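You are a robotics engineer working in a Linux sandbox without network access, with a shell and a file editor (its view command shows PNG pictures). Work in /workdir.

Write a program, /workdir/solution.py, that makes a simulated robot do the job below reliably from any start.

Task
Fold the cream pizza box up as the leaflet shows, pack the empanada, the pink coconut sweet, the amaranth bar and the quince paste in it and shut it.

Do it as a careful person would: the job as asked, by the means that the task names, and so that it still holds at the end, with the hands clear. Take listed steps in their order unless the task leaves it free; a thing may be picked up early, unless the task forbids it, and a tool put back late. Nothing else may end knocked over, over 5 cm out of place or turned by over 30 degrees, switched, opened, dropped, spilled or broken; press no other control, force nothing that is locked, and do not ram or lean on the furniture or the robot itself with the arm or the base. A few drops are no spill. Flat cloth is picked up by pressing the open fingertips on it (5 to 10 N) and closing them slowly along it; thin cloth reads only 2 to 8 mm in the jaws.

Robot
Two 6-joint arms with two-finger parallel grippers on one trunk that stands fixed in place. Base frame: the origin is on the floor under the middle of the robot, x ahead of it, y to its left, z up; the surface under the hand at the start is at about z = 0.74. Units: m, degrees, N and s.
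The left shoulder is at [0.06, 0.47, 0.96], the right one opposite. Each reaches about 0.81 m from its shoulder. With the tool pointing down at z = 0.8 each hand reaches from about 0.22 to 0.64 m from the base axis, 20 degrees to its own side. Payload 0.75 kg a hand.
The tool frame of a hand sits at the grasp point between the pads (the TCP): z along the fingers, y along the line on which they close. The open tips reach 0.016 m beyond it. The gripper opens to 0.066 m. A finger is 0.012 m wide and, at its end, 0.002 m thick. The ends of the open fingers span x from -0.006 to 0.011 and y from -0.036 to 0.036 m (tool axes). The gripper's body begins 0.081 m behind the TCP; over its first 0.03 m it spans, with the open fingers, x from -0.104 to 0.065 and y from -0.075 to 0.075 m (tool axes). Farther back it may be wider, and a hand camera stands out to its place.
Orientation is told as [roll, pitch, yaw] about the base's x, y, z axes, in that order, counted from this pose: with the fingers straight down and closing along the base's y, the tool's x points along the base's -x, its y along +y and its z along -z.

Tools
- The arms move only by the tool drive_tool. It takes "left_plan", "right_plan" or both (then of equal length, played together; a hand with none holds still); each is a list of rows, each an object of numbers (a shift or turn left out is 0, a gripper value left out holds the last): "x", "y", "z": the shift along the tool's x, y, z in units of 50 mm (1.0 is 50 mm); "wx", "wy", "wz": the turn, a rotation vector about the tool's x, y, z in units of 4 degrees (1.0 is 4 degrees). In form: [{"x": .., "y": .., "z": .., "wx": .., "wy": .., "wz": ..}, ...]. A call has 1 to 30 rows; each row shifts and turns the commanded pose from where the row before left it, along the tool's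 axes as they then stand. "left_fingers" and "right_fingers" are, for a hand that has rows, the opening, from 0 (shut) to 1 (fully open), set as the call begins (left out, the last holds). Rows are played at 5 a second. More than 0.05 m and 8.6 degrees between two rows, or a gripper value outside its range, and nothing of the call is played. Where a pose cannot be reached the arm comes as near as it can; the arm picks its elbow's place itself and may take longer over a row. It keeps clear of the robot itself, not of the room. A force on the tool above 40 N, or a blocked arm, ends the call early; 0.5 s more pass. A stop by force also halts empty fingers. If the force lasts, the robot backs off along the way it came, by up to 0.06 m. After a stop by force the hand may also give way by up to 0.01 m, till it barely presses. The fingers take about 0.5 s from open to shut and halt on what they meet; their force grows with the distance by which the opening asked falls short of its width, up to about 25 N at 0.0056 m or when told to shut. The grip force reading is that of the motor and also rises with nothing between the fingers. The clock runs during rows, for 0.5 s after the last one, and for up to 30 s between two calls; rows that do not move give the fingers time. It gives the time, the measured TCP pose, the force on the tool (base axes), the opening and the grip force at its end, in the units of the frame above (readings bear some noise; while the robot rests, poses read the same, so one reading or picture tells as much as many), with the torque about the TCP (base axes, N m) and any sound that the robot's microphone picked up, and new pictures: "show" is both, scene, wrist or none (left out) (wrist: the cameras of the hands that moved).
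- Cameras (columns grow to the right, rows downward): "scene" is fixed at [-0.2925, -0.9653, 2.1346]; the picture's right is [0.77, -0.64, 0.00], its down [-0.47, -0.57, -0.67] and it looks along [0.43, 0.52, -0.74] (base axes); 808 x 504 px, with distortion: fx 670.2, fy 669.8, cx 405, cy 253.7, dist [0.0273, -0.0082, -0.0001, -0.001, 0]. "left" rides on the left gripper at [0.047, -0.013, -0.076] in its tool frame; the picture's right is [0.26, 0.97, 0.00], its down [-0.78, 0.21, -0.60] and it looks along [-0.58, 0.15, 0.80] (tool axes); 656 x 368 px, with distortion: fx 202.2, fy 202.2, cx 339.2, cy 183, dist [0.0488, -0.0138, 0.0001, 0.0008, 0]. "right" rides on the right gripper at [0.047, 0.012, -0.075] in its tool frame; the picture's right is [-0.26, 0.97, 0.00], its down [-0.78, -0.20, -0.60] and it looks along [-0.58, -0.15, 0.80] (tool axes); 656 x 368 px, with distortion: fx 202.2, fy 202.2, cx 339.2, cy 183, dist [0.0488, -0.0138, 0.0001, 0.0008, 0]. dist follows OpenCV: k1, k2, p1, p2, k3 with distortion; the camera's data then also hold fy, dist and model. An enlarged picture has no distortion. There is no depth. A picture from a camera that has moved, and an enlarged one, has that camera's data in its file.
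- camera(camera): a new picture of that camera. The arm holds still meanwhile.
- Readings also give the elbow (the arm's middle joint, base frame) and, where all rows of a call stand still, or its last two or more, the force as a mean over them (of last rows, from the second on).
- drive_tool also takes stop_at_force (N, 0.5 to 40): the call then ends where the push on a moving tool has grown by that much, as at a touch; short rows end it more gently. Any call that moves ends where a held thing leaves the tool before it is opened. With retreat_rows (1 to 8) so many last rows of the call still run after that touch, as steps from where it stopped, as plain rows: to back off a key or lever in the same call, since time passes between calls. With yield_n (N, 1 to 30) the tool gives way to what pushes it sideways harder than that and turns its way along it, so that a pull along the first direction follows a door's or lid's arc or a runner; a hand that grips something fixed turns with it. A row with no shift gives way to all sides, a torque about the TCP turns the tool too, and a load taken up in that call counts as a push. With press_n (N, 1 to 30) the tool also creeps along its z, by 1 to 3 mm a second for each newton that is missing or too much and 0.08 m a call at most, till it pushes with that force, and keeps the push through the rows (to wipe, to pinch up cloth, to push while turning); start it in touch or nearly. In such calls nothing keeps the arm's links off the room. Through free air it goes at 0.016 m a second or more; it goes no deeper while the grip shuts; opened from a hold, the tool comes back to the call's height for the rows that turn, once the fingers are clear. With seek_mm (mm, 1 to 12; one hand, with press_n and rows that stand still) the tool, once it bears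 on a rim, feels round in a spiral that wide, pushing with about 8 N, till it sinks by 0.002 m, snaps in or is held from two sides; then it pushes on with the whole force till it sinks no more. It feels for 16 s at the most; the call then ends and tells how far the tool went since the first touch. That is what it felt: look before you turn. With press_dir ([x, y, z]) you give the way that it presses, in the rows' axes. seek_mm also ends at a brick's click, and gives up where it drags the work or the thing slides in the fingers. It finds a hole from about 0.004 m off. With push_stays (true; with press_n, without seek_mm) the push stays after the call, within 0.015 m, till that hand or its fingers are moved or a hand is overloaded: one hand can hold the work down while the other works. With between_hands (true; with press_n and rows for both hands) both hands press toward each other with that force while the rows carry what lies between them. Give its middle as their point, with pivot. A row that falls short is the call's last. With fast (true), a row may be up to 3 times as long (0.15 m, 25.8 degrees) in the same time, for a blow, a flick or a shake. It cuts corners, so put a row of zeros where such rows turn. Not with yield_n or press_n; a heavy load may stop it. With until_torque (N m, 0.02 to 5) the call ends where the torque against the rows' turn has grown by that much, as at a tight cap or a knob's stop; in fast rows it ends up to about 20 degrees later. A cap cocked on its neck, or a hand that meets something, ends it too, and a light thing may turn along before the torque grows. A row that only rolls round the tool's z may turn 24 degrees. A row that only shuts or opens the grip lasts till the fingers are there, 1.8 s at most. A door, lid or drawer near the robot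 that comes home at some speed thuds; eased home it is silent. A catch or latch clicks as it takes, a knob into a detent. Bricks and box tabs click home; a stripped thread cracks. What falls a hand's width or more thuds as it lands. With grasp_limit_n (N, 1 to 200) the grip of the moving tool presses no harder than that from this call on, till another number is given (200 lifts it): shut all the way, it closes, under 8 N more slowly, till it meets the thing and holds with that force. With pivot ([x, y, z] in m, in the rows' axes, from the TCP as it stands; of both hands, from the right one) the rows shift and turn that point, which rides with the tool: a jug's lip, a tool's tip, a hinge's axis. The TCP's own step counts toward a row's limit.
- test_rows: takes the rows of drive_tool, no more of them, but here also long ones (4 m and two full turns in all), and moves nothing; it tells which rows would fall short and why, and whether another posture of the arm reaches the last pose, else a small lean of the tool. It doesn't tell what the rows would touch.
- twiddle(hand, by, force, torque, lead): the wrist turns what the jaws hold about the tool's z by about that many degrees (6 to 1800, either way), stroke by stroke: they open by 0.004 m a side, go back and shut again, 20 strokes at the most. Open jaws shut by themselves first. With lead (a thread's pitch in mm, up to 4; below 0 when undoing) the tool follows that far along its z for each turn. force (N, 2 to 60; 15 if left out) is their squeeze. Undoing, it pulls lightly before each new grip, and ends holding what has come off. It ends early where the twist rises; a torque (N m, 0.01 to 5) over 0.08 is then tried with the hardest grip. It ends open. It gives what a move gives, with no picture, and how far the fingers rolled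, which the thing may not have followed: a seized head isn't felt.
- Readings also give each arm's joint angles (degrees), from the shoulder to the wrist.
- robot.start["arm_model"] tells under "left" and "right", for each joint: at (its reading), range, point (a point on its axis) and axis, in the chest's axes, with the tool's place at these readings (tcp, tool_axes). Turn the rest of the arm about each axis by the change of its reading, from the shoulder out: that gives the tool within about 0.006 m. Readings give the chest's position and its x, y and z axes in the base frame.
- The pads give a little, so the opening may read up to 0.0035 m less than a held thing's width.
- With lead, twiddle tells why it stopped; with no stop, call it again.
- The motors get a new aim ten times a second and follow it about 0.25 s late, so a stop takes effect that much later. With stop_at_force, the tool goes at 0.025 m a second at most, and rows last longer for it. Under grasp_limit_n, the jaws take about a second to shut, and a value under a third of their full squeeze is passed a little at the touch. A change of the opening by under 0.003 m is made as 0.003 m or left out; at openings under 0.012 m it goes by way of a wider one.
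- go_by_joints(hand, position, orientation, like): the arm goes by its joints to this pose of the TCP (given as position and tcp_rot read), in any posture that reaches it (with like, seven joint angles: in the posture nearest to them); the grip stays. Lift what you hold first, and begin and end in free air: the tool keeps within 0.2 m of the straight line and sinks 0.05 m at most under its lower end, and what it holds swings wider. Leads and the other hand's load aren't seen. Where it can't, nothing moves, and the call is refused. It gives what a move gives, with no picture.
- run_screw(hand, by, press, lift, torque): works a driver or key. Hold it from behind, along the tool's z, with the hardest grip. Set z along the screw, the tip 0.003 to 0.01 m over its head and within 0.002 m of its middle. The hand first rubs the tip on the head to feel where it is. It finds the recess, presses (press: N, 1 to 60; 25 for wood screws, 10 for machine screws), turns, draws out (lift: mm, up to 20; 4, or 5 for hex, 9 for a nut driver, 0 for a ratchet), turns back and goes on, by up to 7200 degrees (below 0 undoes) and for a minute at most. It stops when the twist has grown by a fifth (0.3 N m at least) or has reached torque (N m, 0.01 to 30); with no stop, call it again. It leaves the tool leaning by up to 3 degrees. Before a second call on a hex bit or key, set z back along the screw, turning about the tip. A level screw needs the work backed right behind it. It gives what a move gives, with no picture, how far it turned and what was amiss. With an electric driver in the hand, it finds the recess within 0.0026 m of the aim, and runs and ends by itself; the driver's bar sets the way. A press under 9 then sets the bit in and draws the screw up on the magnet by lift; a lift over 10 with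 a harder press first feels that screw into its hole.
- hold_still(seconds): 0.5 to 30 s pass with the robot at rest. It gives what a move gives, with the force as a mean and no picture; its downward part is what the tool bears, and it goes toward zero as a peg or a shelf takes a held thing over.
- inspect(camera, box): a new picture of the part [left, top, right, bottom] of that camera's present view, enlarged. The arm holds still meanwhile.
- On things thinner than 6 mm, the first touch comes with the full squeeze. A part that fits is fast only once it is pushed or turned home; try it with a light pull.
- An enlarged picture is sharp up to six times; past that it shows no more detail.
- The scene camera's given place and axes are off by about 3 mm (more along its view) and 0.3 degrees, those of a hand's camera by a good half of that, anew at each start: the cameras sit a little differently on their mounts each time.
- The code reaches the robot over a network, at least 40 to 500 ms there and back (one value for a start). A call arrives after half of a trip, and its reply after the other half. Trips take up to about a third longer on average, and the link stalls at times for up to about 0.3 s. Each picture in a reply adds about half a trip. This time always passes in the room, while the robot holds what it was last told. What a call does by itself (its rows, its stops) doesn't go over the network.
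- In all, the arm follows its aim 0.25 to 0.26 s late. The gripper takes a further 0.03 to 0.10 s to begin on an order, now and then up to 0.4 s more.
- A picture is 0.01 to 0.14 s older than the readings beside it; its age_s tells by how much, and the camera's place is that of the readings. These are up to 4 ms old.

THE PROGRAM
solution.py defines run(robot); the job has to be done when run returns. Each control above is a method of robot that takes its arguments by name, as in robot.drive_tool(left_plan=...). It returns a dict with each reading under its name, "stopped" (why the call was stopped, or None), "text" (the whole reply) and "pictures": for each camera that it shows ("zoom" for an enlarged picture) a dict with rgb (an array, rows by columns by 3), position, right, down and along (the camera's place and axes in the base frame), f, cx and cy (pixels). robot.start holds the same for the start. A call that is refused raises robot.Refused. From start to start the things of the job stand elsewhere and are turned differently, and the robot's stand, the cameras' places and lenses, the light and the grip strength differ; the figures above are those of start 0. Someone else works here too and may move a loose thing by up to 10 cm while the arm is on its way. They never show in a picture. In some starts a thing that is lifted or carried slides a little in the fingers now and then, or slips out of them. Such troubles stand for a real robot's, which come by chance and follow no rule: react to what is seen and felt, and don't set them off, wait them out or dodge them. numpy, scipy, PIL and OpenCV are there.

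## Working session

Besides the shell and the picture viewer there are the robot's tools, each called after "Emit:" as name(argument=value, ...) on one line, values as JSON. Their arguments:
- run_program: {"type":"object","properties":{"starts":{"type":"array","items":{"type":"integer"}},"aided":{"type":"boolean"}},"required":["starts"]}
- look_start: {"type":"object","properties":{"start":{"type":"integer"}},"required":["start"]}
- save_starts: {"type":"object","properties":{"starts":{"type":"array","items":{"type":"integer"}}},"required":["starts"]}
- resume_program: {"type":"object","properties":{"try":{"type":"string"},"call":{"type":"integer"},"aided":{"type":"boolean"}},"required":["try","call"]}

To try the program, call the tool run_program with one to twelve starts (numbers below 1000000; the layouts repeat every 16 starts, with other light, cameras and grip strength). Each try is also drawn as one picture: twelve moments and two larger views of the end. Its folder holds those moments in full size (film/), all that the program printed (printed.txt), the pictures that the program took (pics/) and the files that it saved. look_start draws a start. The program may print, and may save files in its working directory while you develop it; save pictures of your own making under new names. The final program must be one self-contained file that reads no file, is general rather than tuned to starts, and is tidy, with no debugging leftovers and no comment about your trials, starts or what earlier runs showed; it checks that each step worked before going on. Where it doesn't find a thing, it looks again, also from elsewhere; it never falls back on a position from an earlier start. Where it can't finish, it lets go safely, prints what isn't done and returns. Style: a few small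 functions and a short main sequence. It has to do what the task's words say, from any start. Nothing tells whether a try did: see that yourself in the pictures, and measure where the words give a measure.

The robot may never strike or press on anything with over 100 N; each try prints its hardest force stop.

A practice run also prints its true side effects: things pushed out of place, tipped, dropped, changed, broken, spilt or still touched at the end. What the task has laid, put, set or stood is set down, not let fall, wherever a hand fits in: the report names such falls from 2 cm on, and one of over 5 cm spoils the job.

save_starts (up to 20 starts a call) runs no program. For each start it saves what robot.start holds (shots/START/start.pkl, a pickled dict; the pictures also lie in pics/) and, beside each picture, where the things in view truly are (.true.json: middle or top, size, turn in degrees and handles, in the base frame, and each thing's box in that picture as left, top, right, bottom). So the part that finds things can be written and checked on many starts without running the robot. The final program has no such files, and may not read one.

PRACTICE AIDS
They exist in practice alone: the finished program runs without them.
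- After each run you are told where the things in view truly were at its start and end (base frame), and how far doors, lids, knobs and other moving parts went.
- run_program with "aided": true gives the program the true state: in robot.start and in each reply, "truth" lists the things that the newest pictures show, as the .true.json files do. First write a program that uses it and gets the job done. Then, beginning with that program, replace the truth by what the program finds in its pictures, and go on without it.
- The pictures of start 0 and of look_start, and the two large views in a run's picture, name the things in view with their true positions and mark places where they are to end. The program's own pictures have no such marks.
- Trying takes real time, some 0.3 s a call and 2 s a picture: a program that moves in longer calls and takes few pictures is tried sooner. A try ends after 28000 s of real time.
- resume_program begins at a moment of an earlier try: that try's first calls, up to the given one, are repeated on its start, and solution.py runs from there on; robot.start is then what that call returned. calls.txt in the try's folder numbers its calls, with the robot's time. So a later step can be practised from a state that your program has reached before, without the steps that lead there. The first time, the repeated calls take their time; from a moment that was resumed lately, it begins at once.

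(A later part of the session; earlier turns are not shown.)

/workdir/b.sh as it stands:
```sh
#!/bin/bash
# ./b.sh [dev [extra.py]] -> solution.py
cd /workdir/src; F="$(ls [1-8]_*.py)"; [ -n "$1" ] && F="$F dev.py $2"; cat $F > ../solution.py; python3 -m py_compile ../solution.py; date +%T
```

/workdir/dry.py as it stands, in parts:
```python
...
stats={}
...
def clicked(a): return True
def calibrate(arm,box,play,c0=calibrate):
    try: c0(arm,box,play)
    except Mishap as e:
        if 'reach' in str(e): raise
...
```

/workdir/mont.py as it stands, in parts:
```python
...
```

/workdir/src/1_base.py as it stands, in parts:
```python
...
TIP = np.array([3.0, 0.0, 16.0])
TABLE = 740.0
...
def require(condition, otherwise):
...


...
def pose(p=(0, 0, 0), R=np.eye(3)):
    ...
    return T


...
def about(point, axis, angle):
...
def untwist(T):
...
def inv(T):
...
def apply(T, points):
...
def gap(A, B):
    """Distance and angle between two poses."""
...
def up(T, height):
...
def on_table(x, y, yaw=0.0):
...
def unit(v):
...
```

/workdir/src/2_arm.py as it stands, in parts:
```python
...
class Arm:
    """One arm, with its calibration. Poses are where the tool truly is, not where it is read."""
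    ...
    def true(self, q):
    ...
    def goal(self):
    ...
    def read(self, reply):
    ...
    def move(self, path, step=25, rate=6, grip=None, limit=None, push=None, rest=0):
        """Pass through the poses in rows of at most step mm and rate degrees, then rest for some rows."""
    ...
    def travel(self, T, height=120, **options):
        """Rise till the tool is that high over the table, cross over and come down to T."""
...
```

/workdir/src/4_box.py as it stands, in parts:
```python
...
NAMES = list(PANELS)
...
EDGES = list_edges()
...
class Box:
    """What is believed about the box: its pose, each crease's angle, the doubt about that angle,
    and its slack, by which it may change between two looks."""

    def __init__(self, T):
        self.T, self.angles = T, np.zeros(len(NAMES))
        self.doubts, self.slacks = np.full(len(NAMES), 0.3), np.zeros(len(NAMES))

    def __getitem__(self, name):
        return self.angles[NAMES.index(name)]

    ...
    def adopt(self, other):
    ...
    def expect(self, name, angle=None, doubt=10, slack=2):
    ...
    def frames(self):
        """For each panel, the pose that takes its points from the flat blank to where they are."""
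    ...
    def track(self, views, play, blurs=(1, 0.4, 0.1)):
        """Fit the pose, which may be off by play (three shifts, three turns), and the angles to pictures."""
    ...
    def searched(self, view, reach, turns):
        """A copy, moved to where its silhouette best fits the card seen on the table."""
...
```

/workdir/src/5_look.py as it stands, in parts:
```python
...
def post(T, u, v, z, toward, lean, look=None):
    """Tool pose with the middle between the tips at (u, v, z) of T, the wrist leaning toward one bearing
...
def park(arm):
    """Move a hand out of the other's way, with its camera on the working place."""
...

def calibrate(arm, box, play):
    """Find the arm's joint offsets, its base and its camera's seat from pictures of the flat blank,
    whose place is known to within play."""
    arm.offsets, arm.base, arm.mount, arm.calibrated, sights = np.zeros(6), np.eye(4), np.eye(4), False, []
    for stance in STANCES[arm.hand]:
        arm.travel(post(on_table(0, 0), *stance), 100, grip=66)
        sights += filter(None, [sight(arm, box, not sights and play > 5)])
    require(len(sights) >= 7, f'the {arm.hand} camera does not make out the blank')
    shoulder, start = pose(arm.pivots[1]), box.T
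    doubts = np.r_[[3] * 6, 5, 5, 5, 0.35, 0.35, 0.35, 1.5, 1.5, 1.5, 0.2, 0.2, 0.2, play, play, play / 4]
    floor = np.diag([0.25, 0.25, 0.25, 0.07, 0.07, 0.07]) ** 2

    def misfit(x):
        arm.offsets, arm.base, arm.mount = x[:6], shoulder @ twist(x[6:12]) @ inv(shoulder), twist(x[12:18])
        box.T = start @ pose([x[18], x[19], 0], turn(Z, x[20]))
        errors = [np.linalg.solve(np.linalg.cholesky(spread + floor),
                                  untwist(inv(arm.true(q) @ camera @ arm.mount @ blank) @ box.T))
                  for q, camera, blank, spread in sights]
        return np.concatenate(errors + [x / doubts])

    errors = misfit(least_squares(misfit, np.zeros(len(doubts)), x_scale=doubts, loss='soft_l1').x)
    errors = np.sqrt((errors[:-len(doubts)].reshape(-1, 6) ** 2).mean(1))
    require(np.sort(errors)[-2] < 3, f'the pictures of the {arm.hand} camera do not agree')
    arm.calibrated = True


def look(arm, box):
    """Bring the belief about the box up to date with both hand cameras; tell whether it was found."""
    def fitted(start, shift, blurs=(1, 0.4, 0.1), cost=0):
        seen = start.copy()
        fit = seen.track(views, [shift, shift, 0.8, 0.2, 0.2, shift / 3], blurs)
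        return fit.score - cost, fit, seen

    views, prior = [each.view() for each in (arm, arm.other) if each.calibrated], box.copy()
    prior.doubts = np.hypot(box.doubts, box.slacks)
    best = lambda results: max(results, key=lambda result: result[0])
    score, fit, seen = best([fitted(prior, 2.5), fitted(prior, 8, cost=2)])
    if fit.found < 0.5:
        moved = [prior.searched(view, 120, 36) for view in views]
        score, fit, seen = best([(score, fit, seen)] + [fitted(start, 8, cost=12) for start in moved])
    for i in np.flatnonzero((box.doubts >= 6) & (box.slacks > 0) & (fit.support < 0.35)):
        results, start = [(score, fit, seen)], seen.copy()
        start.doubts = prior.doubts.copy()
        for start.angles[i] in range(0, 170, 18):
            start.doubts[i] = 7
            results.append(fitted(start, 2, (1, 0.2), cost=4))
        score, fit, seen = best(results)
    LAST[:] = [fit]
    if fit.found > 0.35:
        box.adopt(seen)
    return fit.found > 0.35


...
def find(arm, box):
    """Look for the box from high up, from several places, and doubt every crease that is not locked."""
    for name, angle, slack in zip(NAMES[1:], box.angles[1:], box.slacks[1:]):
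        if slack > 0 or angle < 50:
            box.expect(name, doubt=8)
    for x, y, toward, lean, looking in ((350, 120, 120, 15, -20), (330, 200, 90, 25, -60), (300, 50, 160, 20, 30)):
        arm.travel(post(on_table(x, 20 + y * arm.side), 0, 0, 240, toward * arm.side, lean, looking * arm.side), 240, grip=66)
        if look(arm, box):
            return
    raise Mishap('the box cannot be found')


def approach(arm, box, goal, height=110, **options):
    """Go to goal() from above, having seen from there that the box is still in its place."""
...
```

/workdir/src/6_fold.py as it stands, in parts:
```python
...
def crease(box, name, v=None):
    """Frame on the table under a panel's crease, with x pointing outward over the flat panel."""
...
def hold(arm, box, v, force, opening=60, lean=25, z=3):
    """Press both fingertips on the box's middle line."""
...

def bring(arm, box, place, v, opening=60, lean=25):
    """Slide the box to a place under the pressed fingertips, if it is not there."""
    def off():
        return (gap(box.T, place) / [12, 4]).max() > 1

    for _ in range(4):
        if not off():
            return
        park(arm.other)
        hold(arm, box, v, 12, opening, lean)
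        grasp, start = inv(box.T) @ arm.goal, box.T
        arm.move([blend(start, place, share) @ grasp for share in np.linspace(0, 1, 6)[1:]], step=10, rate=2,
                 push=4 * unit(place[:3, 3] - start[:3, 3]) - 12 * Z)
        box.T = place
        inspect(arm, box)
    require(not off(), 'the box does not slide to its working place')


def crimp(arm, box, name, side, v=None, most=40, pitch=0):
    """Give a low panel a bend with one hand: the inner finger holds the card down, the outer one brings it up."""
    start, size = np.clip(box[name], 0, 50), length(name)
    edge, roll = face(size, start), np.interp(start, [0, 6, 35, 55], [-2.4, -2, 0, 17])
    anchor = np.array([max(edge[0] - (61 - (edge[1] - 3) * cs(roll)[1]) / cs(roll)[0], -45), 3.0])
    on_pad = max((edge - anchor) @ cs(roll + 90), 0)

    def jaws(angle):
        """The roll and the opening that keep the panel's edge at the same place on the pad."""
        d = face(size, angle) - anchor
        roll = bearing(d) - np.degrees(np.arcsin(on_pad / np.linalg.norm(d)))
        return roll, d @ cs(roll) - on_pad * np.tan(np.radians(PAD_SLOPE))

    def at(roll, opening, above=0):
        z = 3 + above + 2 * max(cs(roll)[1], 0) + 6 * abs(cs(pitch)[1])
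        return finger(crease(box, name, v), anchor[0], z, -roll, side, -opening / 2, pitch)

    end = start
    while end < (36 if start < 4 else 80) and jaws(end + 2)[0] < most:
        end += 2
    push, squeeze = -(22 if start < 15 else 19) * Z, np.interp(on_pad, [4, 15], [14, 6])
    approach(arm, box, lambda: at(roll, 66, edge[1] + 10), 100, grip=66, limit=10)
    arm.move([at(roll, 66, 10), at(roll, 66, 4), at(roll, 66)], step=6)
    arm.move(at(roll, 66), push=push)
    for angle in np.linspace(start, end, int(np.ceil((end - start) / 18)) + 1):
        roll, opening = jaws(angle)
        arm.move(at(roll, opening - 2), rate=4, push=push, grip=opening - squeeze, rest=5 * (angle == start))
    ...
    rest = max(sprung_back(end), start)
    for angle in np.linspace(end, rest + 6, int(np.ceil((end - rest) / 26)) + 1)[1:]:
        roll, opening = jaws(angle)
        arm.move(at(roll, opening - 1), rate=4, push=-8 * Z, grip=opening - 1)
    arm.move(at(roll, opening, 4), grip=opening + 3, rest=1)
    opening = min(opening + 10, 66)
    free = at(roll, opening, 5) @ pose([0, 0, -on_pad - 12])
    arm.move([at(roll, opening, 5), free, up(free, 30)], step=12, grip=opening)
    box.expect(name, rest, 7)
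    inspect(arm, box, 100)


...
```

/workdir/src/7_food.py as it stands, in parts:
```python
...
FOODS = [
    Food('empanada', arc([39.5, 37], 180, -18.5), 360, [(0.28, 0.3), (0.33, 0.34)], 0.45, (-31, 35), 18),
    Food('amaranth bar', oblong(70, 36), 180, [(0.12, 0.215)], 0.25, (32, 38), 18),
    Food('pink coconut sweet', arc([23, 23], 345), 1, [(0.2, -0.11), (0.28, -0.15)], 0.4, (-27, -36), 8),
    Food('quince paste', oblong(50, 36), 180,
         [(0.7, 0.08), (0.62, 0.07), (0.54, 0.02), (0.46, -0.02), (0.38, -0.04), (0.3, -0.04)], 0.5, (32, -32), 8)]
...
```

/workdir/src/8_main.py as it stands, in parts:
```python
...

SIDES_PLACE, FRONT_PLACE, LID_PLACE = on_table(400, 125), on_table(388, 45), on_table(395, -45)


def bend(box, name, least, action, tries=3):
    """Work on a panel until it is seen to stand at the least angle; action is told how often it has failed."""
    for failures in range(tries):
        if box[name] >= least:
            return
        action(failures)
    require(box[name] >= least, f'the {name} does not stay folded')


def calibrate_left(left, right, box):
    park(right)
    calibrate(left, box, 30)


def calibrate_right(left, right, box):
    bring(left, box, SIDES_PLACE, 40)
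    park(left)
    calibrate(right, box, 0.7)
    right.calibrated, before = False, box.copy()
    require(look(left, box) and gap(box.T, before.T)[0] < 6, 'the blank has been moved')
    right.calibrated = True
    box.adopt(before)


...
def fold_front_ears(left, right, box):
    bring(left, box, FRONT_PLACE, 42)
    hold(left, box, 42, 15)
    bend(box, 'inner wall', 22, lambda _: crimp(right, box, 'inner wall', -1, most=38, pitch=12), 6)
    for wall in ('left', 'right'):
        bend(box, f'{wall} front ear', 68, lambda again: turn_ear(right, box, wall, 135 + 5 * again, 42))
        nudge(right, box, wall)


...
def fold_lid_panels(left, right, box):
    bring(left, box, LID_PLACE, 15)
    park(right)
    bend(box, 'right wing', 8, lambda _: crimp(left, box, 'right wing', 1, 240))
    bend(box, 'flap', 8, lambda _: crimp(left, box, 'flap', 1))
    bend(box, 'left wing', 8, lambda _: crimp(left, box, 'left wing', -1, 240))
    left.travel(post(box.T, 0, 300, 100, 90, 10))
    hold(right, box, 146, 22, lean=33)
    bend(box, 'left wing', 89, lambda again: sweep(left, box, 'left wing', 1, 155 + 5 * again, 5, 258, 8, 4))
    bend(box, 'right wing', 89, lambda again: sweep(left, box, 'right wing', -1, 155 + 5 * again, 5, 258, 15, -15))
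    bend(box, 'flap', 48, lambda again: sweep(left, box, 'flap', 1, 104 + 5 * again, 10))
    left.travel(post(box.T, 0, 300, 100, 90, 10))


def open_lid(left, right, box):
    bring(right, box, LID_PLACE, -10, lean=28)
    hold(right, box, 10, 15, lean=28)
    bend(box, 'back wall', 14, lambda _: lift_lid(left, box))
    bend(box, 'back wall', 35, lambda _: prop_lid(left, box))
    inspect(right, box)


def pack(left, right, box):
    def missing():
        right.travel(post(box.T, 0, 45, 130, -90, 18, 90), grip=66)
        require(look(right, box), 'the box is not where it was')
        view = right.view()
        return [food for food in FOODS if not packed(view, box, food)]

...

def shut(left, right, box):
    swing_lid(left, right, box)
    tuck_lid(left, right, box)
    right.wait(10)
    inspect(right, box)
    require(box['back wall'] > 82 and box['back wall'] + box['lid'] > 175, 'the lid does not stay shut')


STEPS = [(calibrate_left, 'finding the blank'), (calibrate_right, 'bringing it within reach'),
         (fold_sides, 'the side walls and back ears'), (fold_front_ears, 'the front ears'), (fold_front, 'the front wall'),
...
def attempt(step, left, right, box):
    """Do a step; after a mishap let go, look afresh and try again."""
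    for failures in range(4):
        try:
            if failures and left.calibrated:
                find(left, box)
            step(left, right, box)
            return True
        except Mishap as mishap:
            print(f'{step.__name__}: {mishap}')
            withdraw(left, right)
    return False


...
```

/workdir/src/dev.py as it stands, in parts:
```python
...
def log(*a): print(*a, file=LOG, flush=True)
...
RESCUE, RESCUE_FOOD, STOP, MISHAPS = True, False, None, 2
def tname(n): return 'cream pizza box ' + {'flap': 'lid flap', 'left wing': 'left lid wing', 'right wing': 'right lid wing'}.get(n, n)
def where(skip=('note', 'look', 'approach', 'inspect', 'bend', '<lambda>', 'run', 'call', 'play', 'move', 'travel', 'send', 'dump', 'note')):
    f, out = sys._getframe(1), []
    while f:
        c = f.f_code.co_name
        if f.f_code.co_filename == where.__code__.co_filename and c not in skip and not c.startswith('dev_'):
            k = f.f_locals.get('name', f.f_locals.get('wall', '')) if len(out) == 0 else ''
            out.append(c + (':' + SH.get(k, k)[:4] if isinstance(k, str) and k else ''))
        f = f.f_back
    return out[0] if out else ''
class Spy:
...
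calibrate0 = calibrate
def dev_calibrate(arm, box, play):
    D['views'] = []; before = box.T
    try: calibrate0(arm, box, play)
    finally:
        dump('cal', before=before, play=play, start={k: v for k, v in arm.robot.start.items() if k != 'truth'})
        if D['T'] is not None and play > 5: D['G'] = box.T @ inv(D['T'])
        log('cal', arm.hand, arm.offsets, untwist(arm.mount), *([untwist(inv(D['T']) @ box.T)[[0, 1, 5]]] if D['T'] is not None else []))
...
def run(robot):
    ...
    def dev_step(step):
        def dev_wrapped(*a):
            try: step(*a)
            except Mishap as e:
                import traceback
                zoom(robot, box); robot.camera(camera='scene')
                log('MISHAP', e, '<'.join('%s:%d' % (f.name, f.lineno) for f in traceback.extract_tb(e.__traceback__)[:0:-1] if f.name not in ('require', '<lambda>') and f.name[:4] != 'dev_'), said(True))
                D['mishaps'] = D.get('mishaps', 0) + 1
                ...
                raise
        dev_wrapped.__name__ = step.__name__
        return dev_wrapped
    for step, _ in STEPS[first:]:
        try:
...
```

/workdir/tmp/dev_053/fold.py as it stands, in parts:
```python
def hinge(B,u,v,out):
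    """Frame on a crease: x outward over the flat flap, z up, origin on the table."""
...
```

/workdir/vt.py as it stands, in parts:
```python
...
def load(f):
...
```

```bash
cd /workdir
sed -n 2,4p runs/058_start5/calls.txt | cut -c1-300; cat > tmp/c3.py <<'E'
exec(open('/workdir/vt.py').read())
d=load(sorted(glob.glob('runs/058_start11/data/*cal.pkl'))[0]); box=Box(on_table(430,100)); ims=[]
for i,v in enumerate(d['V']):
    seen=box.searched(v,*((240,180) if i==0 else (60,12))); seen.track([v],[8,8,8,3,3,3]); fit=seen.track([v],[3,3,3,1,1,1])
    if i==0: box.adopt(seen)
    print(i,'%.2f'%fit.found,'%.1f'%np.trace(fit.spread[:3,:3]),untwist(inv(d['true'])@seen.T))
for r,ns in (('056',range(27,38)),('058_start5',range(48,60))):
    for n in ns:
        f=glob.glob(f'runs/{r}*/data/{n:03d}_look.pkl')
        if f: d=pickle.load(open(f[0],'rb')); print(r,n,d['tag'],d['A'][1:4],d['prior']['angles'][3].round(1),d['fresh'][3])
E
python3 tmp/c3.py
```

```text
2 5.4 s drive_tool
3 6.2 s go_by_joints
4 11.2 s drive_tool
0 0.95 1.3 [12.   7.5 -2.6  1.7 -0.1  0.9]
1 0.90 0.8 [-2.7 -3.  11.4 -0.3  2.3 -0. ]
2 0.91 1.4 [-1.7 -3.2 13.1 -0.5  2.5  0.1]
3 0.55 5.6 [ 15.2 -59.5   2.5  -1.5   4.6  -6.1]
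4 0.94 3.0 [ 7.9 13.  -5.4  2.4  0.5  0.8]
5 0.92 1.1 [ 4.8  5.6 -1.6  1.   1.3  0.6]
6 0.39 11.3 [ -5.6 -46.3   1.2   3.9   0.3  -2.1]
7 0.69 9.3 [-17.  -51.6   3.8   2.1   5.3  -3.6]
8 0.92 1.0 [ 5.5 11.9 -4.8  2.9  1.4  1. ]
056 27 dump [ 0.3 -0.  -0. ] -0.0 False
056 28 dump [ 0.1 -0.  -0. ] -0.0 False
056 29 dump [ 0.1 -0.  -0. ] -0.0 False
056 30 dump [ 0.1 -0.  -0. ] -0.0 False
056 31 dump [ 0.1 -0.  -0. ] -0.0 False
056 32 dump [ 0.1 -0.  -0. ] -0.1 True
056 33 dump [-0.   0.4  2.5] 15.5 True
056 34 dump [-0.   0.4  2.5] 5.6 True
056 35 dump [-0.   0.9 18. ] 26.4 True
056 36 dump [-0.   0.9 18. ] 20.3 True
056 37 dump [-0.   0.1 27.4] 36.8 True
058_start5 48 hold [ 0. -0. -0.] -2.6 False
058_start5 49 crimp:IW [ 0. -0. -0.] -2.5 True
058_start5 50 crimp:IW [-0.   1.3 -0.1] 15.5 True
058_start5 51 crimp:IW [-0.   1.3 -0.1] -0.1 True
058_start5 52 crimp:IW [-0.   1.8  1. ] 15.5 True
058_start5 53 crimp:IW [-0.   1.8  1. ] 1.0 True
058_start5 54 crimp:IW [-0.   2.2  1.4] 16.1 True
058_start5 55 crimp:IW [-0.   2.2  1.4] 7.2 True
058_start5 56 crimp:IW [-0.   4.1 10.4] 27.4 True
058_start5 57 crimp:IW [-0.   4.1 10.4] 10.4 True
058_start5 58 crimp:IW [-0.   5.7 22.3] 29.4 True
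058_start5 59 turn_ear:left [-0.   5.6 22.3] 25.7 True
```

```bash
cd /workdir; cat > ed.py <<'E'
def sub(p,*pairs):
    s=open('/workdir/src/'+p).read()
    for a,b in zip(pairs[::2],pairs[1::2]):
        assert s.count(a)==1,(p,a,s.count(a)); s=s.replace(a,b)
    open('/workdir/src/'+p,'w').write(s)
def between(p,a,b,new):
    s=open('/workdir/src/'+p).read(); i=s.index(a); j=s.index(b,i) if b else len(s)
    open('/workdir/src/'+p,'w').write(s[:i]+new+s[j:])
E
python3 - <<'E'
from ed import *
between('6_fold.py','def bring(','def crimp(','''def dragged(T, v, target):
    """Where the box comes to lie when the point v on its middle line is dragged to a target.
    Its friction acts as if it were spread at 140 mm round v = 75."""
    for point in np.linspace(apply(T, v * Y), target, 12)[1:]:
        step = apply(inv(T), point) - v * Y
        T = T @ pose(step) @ about(v * Y, Z, np.degrees((75 - v) * step[0] / ((75 - v) ** 2 + 140 ** 2)))
    return T


def bring(arm, box, place, spots, play=(10, 3)):
    """Slide the box to a place if it is not there, under the shut fingertips, set on the best of some spots."""
    def left_over(v):
        ends = np.array([apply(T, v * Y) for T in (box.T, place)])
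        error = untwist(inv(place @ pose(75 * Y)) @ dragged(box.T, v, ends[1]) @ pose(75 * Y))
        awkward = max(np.linalg.norm((ends - arm.pivots[1])[:, :2], axis=1).max() - 605, abs(ends[0, 0] - 425) - 135, 0)
        return np.linalg.norm(error * [1, 1, 0, 0, 0, 2.5]) + 20 * awkward

    for _ in range(7):
        if (gap(box.T, place) < play).all():
            return
        park(arm.other)
        v = min(spots, key=left_over)
        at = lambda T, z: post(on_table(*apply(T, v * Y)[:2]), 0, 0, z, 90 * arm.side, 25)
        approach(arm, box, lambda: at(box.T, 13), 120, grip=0, limit=200)
        arm.move([at(box.T, 7), at(box.T, 3)], step=3)
        arm.move(at(box.T, 3), push=-12 * Z)
        arm.move(at(place, 3), step=10, push=6 * unit(apply(place, v * Y) - apply(box.T, v * Y)) - 12 * Z, rest=1)
        box.T = dragged(box.T, v, apply(place, v * Y))
        arm.move(up(arm.T, 30))
        arm.move(up(arm.goal, 70), grip=66)
        inspect(arm, box)
    require((gap(box.T, place) < np.multiply(play, 2)).all(), 'the box does not slide to its working place')


''')
sub('6_fold.py',
"def crimp(arm, box, name, side, v=None, most=40, pitch=0):","def crimp(arm, box, name, side, v=None, most=40, pitch=0):",
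"    end = start\n    while end < (36 if start < 4 else 80) and","    end, double = start, name == 'inner wall'\n    while end < (80 if double or start > 4 else 36) and",
"""    box.expect(name, rest, 7)
    inspect(arm, box, 100)
""","""    box.expect(name, max(rest - 10 * double, start), 7)
    arm.move(pose((80 if double else -80) * crease(box, name)[:3, 0]) @ up(arm.goal, max(TABLE + 100 - arm.goal[2, 3], 0)))
    inspect(arm, box, 100)
""")
sub('4_box.py','''    and its slack, by which it may change between two looks."""''','''    its slack, by which it may change between two looks, and which panels are being worked on."""''',
"self.T, self.angles = T, np.zeros(len(NAMES))","self.T, self.angles, self.working = T, np.zeros(len(NAMES)), []")
sub('5_look.py',
"prior.doubts = np.hypot(box.doubts, box.slacks)","prior.doubts = np.minimum(np.hypot(box.doubts, box.slacks), np.maximum(box.doubts, 5.5))",
"""    for i in np.flatnonzero((box.doubts >= 6) & (box.slacks > 0) & (fit.support < 0.35)):
""","""    for i in [i for i in map(NAMES.index, box.working) if box.doubts[i] >= 6 and fit.support[i] < 0.35]:
""",
"for start.angles[i] in range(0, 170, 18):","for start.angles[i] in np.arange(0, min(box.angles[i] + 80, 170), 18):",
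'''    """Look for the box from high up, from several places, and doubt every crease that is not locked."""
    for name, angle, slack in zip(NAMES[1:], box.angles[1:], box.slacks[1:]):
        if slack > 0 or angle < 50:
            box.expect(name, doubt=8)
''','''    """Look for the box from high up, from several places."""
    for name in box.working:
        box.expect(name, doubt=12)
''',
"def calibrate(arm, box, play):","def calibrate(arm, box, play, least=7):","len(sights) >= 7","len(sights) >= least")
sub('8_main.py',
"    for failures in range(tries):\n        if box[name] >= least:\n            return\n","    for failures in range(tries):\n        if box[name] >= least:\n            return\n        box.working = [name]\n",
"""    calibrate(left, box, 30)
""","""    calibrate(left, box, 30, 4)
    bring(left, box, SIDES_PLACE, FLOOR + LID + [110, 150], (25, 8))
    calibrate(left, box, 30)
""",
"""    bring(left, box, SIDES_PLACE, 40)
    park(left)""","""    bring(left, box, SIDES_PLACE, FLOOR + LID)
    park(left)""",
"""    bring(left, box, SIDES_PLACE, 40)
    park(right)""","""    bring(left, box, SIDES_PLACE, FLOOR + LID)
    park(right)""",
"""    bring(left, box, FRONT_PLACE, 42)
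    hold(left, box, 42, 15)""","""    bring(left, box, FRONT_PLACE, FLOOR + LID)
    hold(left, box, 42, 15)""",
"""    bring(left, box, FRONT_PLACE, 42)
    hold(left, box, 42, 24, 24)""","""    bring(left, box, FRONT_PLACE, FLOOR + LID, (13, 4))
    hold(left, box, 42, 24, 24)""",
"bring(left, box, LID_PLACE, 15)","bring(left, box, LID_PLACE, FLOOR + LID)",
"""    bring(right, box, LID_PLACE, -10, lean=28)
    hold(right""","""    if box['back wall'] < 5:
        bring(left, box, LID_PLACE, FLOOR + LID[:2], (18, 6))
        left.travel(post(box.T, 0, 300, 100, 90, 10))
    hold(right""",
"""    bring(right, box, LID_PLACE, -10, lean=28)
    park(left)
    for food in missing():
""","""    park(left)
    foods = missing()
    if foods == FOODS:
        bring(right, box, LID_PLACE, FLOOR, (30, 10))
    for food in foods:
""",
"post(box.T, 0, 45, 130, -90, 18, 90)","post(box.T, 0, -20, 140, -90, 8, 90)",
"on_table(395, -45)\n","on_table(395, -45)\nFLOOR, LID = [-35, 0, 30], [190, 225, 260]\n",
"def shut(left, right, box):\n","def shut(left, right, box):\n    box.working = ['back wall', 'lid']\n",
"(calibrate_left, 'finding the blank'), (calibrate_right, 'bringing it within reach')","(calibrate_left, 'bringing the blank within reach'), (calibrate_right, 'calibrating both arms')",
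"if failures and left.calibrated:","if failures and step is not calibrate_left:")
sub('dev.py',"def dev_calibrate(arm, box, play):","def dev_calibrate(arm, box, play, *a):","calibrate0(arm, box, play)","calibrate0(arm, box, play, *a)",
"        dev_wrapped.__name__ = step.__name__\n","        dev_wrapped.__name__ = step.__name__\n        if step.__name__ == 'calibrate_left': globals()['calibrate_left'] = dev_wrapped\n",
"skip=('note', 'look',","skip=('look',")
s=open('dry.py').read().replace("def calibrate(arm,box,play,c0=calibrate):","def calibrate(arm,box,play,n=0,c0=calibrate):"); open('dry.py','w').write(s)
E
grep -n "foods == FOODS" src/8_main.py; sed -i 's/if foods == FOODS:/if len(foods) == len(FOODS):/' src/8_main.py; ./b.sh dev
cat > tmp/c4.py <<'E'
import sys,json; sys.argv=sys.argv[:1]; __name__='x'
exec(open('/workdir/dry.py').read())
d0=dragged; 
for s in range(16):
    b=[t for t in json.load(open(f'/workdir/shots/{s}/pics/000_scene.true.json'))['things'] if t['name']=='cream pizza box'][0]
    left,right=Arm(Stub,'left'),Arm(Stub,'right'); left.other,right.other=right,left
    box=Box(on_table(1000*b['centre'][0],1000*b['centre'][1],b['yaw'])); BOX[:]=[box]; stats.clear(); L=[]
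    def inspect(a,b,h=0): L.append((int(apply(inv(b.T)@a.T,TIP)[1]),*untwist(inv(SIDES_PLACE)@b.T)[[0,1,5]].round().astype(int).tolist()))
    bring(left,box,SIDES_PLACE,FLOOR+LID+[110,150],(25,8)); bring(left,box,SIDES_PLACE,FLOOR+LID)
    print(s,b['centre'][:2],b['yaw'],L,{n:round(v) for d in stats.values() for n,(v,w) in d.items()})
E
python3 tmp/c4.py; python3 dry.py | grep -E "bring|crimp|missing|moves" | cut -c1-150
```

```text
101:    if foods == FOODS:
18:56:47
0 [0.457, 0.025] -22.0 [(150, 1, 0, 0)] {'l -reach': -570}
1 [0.428, 0.063] 1.0 [(29, -1, 0, -2)] {'l -reach': -570}
2 [0.419, 0.199] -2.0 [(110, 0, 0, 0)] {'l -reach': -570}
3 [0.431, 0.072] 29.0 [(259, 28, 1, 6), (-34, 0, 0, 0)] {'l -reach': -570}
4 [0.463, 0.035] 4.0 [(29, -2, 0, -3), (259, -3, 0, -1)] {'l -reach': -570}
5 [0.449, 0.079] 15.0 [(-34, -3, 0, 5), (259, 0, 0, 0)] {'l -reach': -570}
6 [0.402, 0.051] 5.0 [(259, 1, 0, 0)] {'l -reach': -570}
7 [0.465, 0.104] 1.0 [(29, -4, 0, -7), (259, -6, 0, -1)] {'l -reach': -570}
8 [0.471, 0.051] 9.0 [(29, 1, 0, 2)] {'l -reach': -570}
9 [0.399, 0.026] -8.0 [(225, -1, 0, 0)] {'l -reach': -570}
10 [0.517, 0.189] -29.0 [(29, -19, 6, -38), (259, -41, 3, -9), (-35, 0, 0, 0)] {'l -reach': -570, 'l -xmax': -595}
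11 [0.382, 0.055] 52.0 [(110, 67, 22, 37), (-34, -12, -2, 19), (259, 0, 0, 0)] {'l -reach': -570}
12 [0.461, 0.041] -8.0 [(110, 0, 0, 0)] {'l -reach': -570}
13 [0.435, 0.091] 31.0 [(259, 36, 3, 8), (-34, 0, 0, 0)] {'l -reach': -570}
14 [0.423, 0.105] -15.0 [(190, 0, 0, 0)] {'l -reach': -570}
15 [0.432, 0.029] 24.0 [(259, 19, 1, 4), (-34, 0, 0, 0)] {'l -reach': -570}
crimp:103<fold_front_ears:50 r low=40; r -reach=-575
park:22<bring:63<fold_lid_panels:69 r -reach=-587
moves, rows, looks [446, 3510, 88]
```

```bash
cd /workdir; python3 - <<'E'
import json,pickle,glob
for s in range(16):
    L=[t for c in ('left','right','scene') for t in json.load(open(f'shots/{s}/pics/000_{c}.true.json'))['things'] if 'leaf' in t['name']]
    print(s,[(t['centre'],t['size'],t['yaw'],t.get('tilt')) for t in L[:1]])
E
python3 mont.py tmp/a.png 2 800 shots/11/pics/000_scene.png shots/10/pics/000_scene.png
```

```text
0 []
1 []
2 []
3 []
4 []
5 []
6 []
7 []
8 []
9 []
10 []
11 []
12 []
13 []
14 []
15 []
```

View /workdir/tmp/a.png

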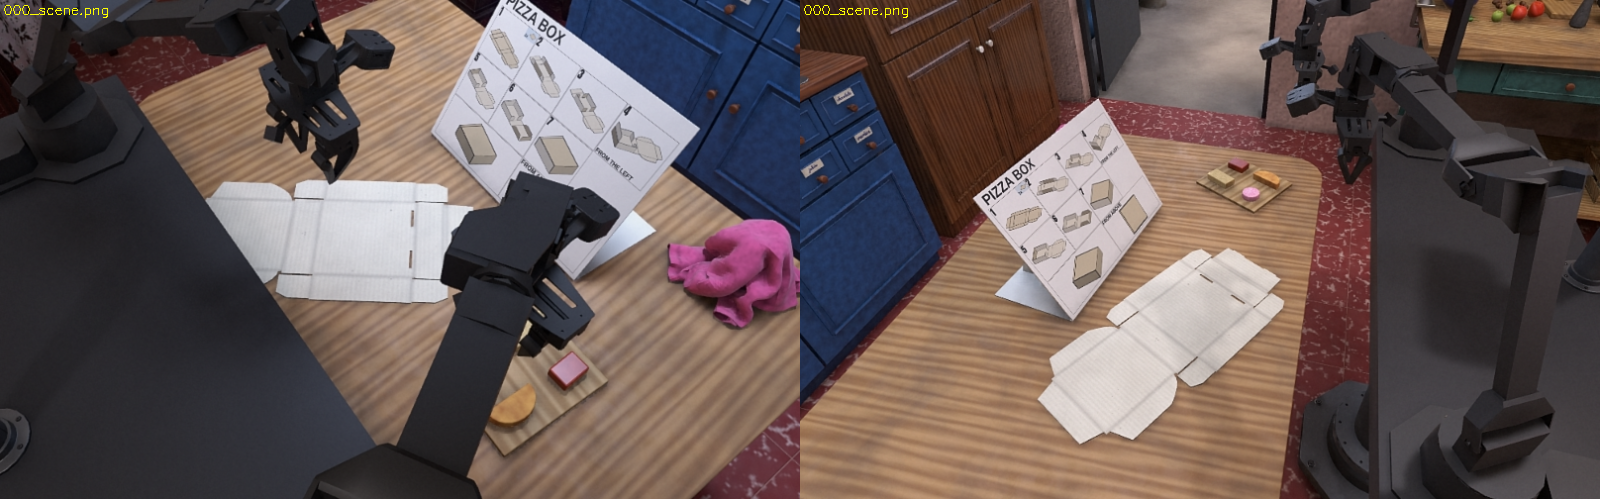

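```bash
cd /workdir; python3 - <<'E'
from ed import *
between('6_fold.py','def bring(','def crimp(','''def plan_drag(arm, box, place, spots):
    """The spot and the target of the drag that brings the box nearest to a place, and no nearer to the leaflet."""
    def farthest(T):
        x, y, _ = apply(T, rim).T
        return x[y < 350].max()

    def cost(drag):
        v, target = drag
        ends, T = np.array([apply(box.T, v * Y), target]), dragged(box.T, v, target)
        awkward = [np.linalg.norm((ends - arm.pivots[1])[:, :2], axis=1).max() - 605, abs(ends[0, 0] - 425) - 135,
                   farthest(T) - max(farthest(box.T), 575)]
        return np.linalg.norm(untwist(inv(place @ pose(75 * Y)) @ T @ pose(75 * Y)) * [1, 1, 0, 0, 0, 2.5]) + 20 * max(0, *awkward)

    rim = np.array([apply(inv(box.T) @ frame, point) for frame, point in zip(box.frames()[EDGES[0]], EDGES[1])])
    return min(((v, share * apply(place, v * Y) + (1 - share) * apply(box.T, v * Y)) for v in spots for share in (1, 0.6, 0.3)), key=cost)


def bring(arm, box, place, spots, play=(10, 3)):
    """Slide the box to a place under the shut fingertips, if it is not there."""
    at = lambda point, z: post(on_table(*point[:2]), 0, 0, z, 90 * arm.side, 25)
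    for _ in range(8):
        if (gap(box.T, place) < play).all():
            return
        park(arm.other)
        v, target = plan_drag(arm, box, place, spots)
        approach(arm, box, lambda: at(apply(box.T, v * Y), 13), 120, grip=0, limit=200)
        start = apply(box.T, v * Y)
        arm.move([at(start, 7), at(start, 3)], step=3)
        arm.move(at(start, 3), push=-12 * Z)
        arm.move(at(target, 3), step=10, push=6 * unit(target - start) - 12 * Z, rest=1)
        box.T = dragged(box.T, v, target)
        arm.move(up(arm.T, 30))
        arm.move(up(arm.goal, 70), grip=66)
        inspect(arm, box)
    require((gap(box.T, place) < np.multiply(play, 2)).all(), 'the box does not slide to its working place')


''')
E
python3 tmp/c4.py | cut -c1-220; ./b.sh dev
```

```text
0 [0.457, 0.025] -22.0 [(150, 1, 0, 0)] {'l -reach': -570}
1 [0.428, 0.063] 1.0 [(29, -1, 0, -2)] {'l -reach': -570}
2 [0.419, 0.199] -2.0 [(110, 0, 0, 0)] {'l -reach': -570}
3 [0.431, 0.072] 29.0 [(259, 28, 1, 6), (-34, 0, 0, 0)] {'l -reach': -570}
4 [0.463, 0.035] 4.0 [(29, -2, 0, -3), (259, -3, 0, -1)] {'l -reach': -570}
5 [0.449, 0.079] 15.0 [(-34, -3, 0, 5), (259, 0, 0, 0)] {'l -reach': -570}
6 [0.402, 0.051] 5.0 [(259, 1, 0, 0)] {'l -reach': -570}
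7 [0.465, 0.104] 1.0 [(29, -4, 0, -7), (259, -6, 0, -1)] {'l -reach': -570}
8 [0.471, 0.051] 9.0 [(29, 1, 0, 2)] {'l -reach': -570}
9 [0.399, 0.026] -8.0 [(225, -1, 0, 0)] {'l -reach': -570}
10 [0.517, 0.189] -29.0 [(29, -19, 6, -38), (259, -41, 3, -9), (-35, 0, 0, 0)] {'l -reach': -570, 'l -xmax': -595}
18:58:00Traceback (most recent call last):
  File "/workdir/tmp/c4.py", line 9, in <module>
    bring(left,box,SIDES_PLACE,FLOOR+LID+[110,150],(25,8)); bring(left,box,SIDES_PLACE,FLOOR+LID)
    ~~~~~^^^^^^^^^^^^^^^^^^^^^^^^^^^^^^^^^^^^^^^^^^^^^^^^^
  File "/workdir/src/6_fold.py", line 86, in bring
    require((gap(box.T, place) < np.multiply(play, 2)).all(), 'the box does not slide to its working place')
    ~~~~~~~^^^^^^^^^^^^^^^^^^^^^^^^^^^^^^^^^^^^^^^^^^^^^^^^^^^^^^^^^^^^^^^^^^^^^^^^^^^^^^^^^^^^^^^^^^^^^^^^^
  File "/workdir/src/1_base.py", line 29, in require
    raise Mishap(otherwise)
x.Mishap: the box does not slide to its working place
```

```bash
cd /workdir; python3 - <<'E'
from ed import *
sub('6_fold.py',"""    return min(((v, share * apply(place, v * Y) + (1 - share) * apply(box.T, v * Y)) for v in spots for share in (1, 0.6, 0.3)), key=cost)
""","""    shares = [np.array([x, y, 0]) for x in (1, 0.5, 0) for y in (1, 0.5, 0)]
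    return min(((v, share * apply(place, v * Y) + (1 - share) * apply(box.T, v * Y)) for v in spots for share in shares), key=cost)
""")
E
python3 tmp/c4.py | cut -c1-260 | tail -6; ./b.sh dev
```

```text
10 [0.517, 0.189] -29.0 [(29, -19, 6, -38), (259, -41, 3, -9), (-35, 0, 0, 0)] {'l -reach': -570, 'l -xmax': -595}
11 [0.382, 0.055] 52.0 [(110, -28, 31, 44), (-34, -22, -8, 39), (110, -25, 22, 37), (-34, -20, -6, 34), (149, 9, 13, 24), (259, 23, 1, 5), (-34, 0, 0, 0)] {'l -reach': -570}
12 [0.461, 0.041] -8.0 [(110, 0, 0, 0)] {'l -reach': -570}
13 [0.435, 0.091] 31.0 [(259, 36, 3, 8), (-34, 0, 0, 0)] {'l -reach': -570}
14 [0.423, 0.105] -15.0 [(190, 0, 0, 0)] {'l -reach': -570}
15 [0.432, 0.029] 24.0 [(259, 19, 1, 4), (-34, 0, 0, 0)] {'l -reach': -570}
18:58:33
```

```bash
cd /workdir; python3 - <<'E'
from ed import *
sub('6_fold.py',"max(farthest(box.T), 575)","max(farthest(box.T), 585)","    for _ in range(8):\n        if (gap","    for _ in range(12):\n        if (gap")
E
python3 tmp/c4.py | cut -c1-260 | grep '^11'; ./b.sh dev
cat > lgs.sh <<'E'
#!/bin/bash
# ./lgs.sh RUN [regex] -> the lines of note in all logs of a run
cd /workdir; for D in runs/$1_*/; do echo "== $D"; grep -E "${2:-MISHAP|FAILED|STOP|REFUSED|LOST|TEXT|MARK shut|^cal}" $D/log.txt | cut -c1-${3:-170}; grep -A12 Traceback $D/printed.txt | tail -3; done
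E
chmod +x lgs.sh
```

```text
11 [0.382, 0.055] 52.0 [(110, -28, 31, 44), (-34, -22, -8, 39), (110, -25, 22, 37), (0, 0, 0, 38), (150, -7, 27, 35), (-34, -5, -5, 31), (189, 32, 3, 10), (-34, -1, 0, 2)] {'l -reach': -570}
18:58:57
```

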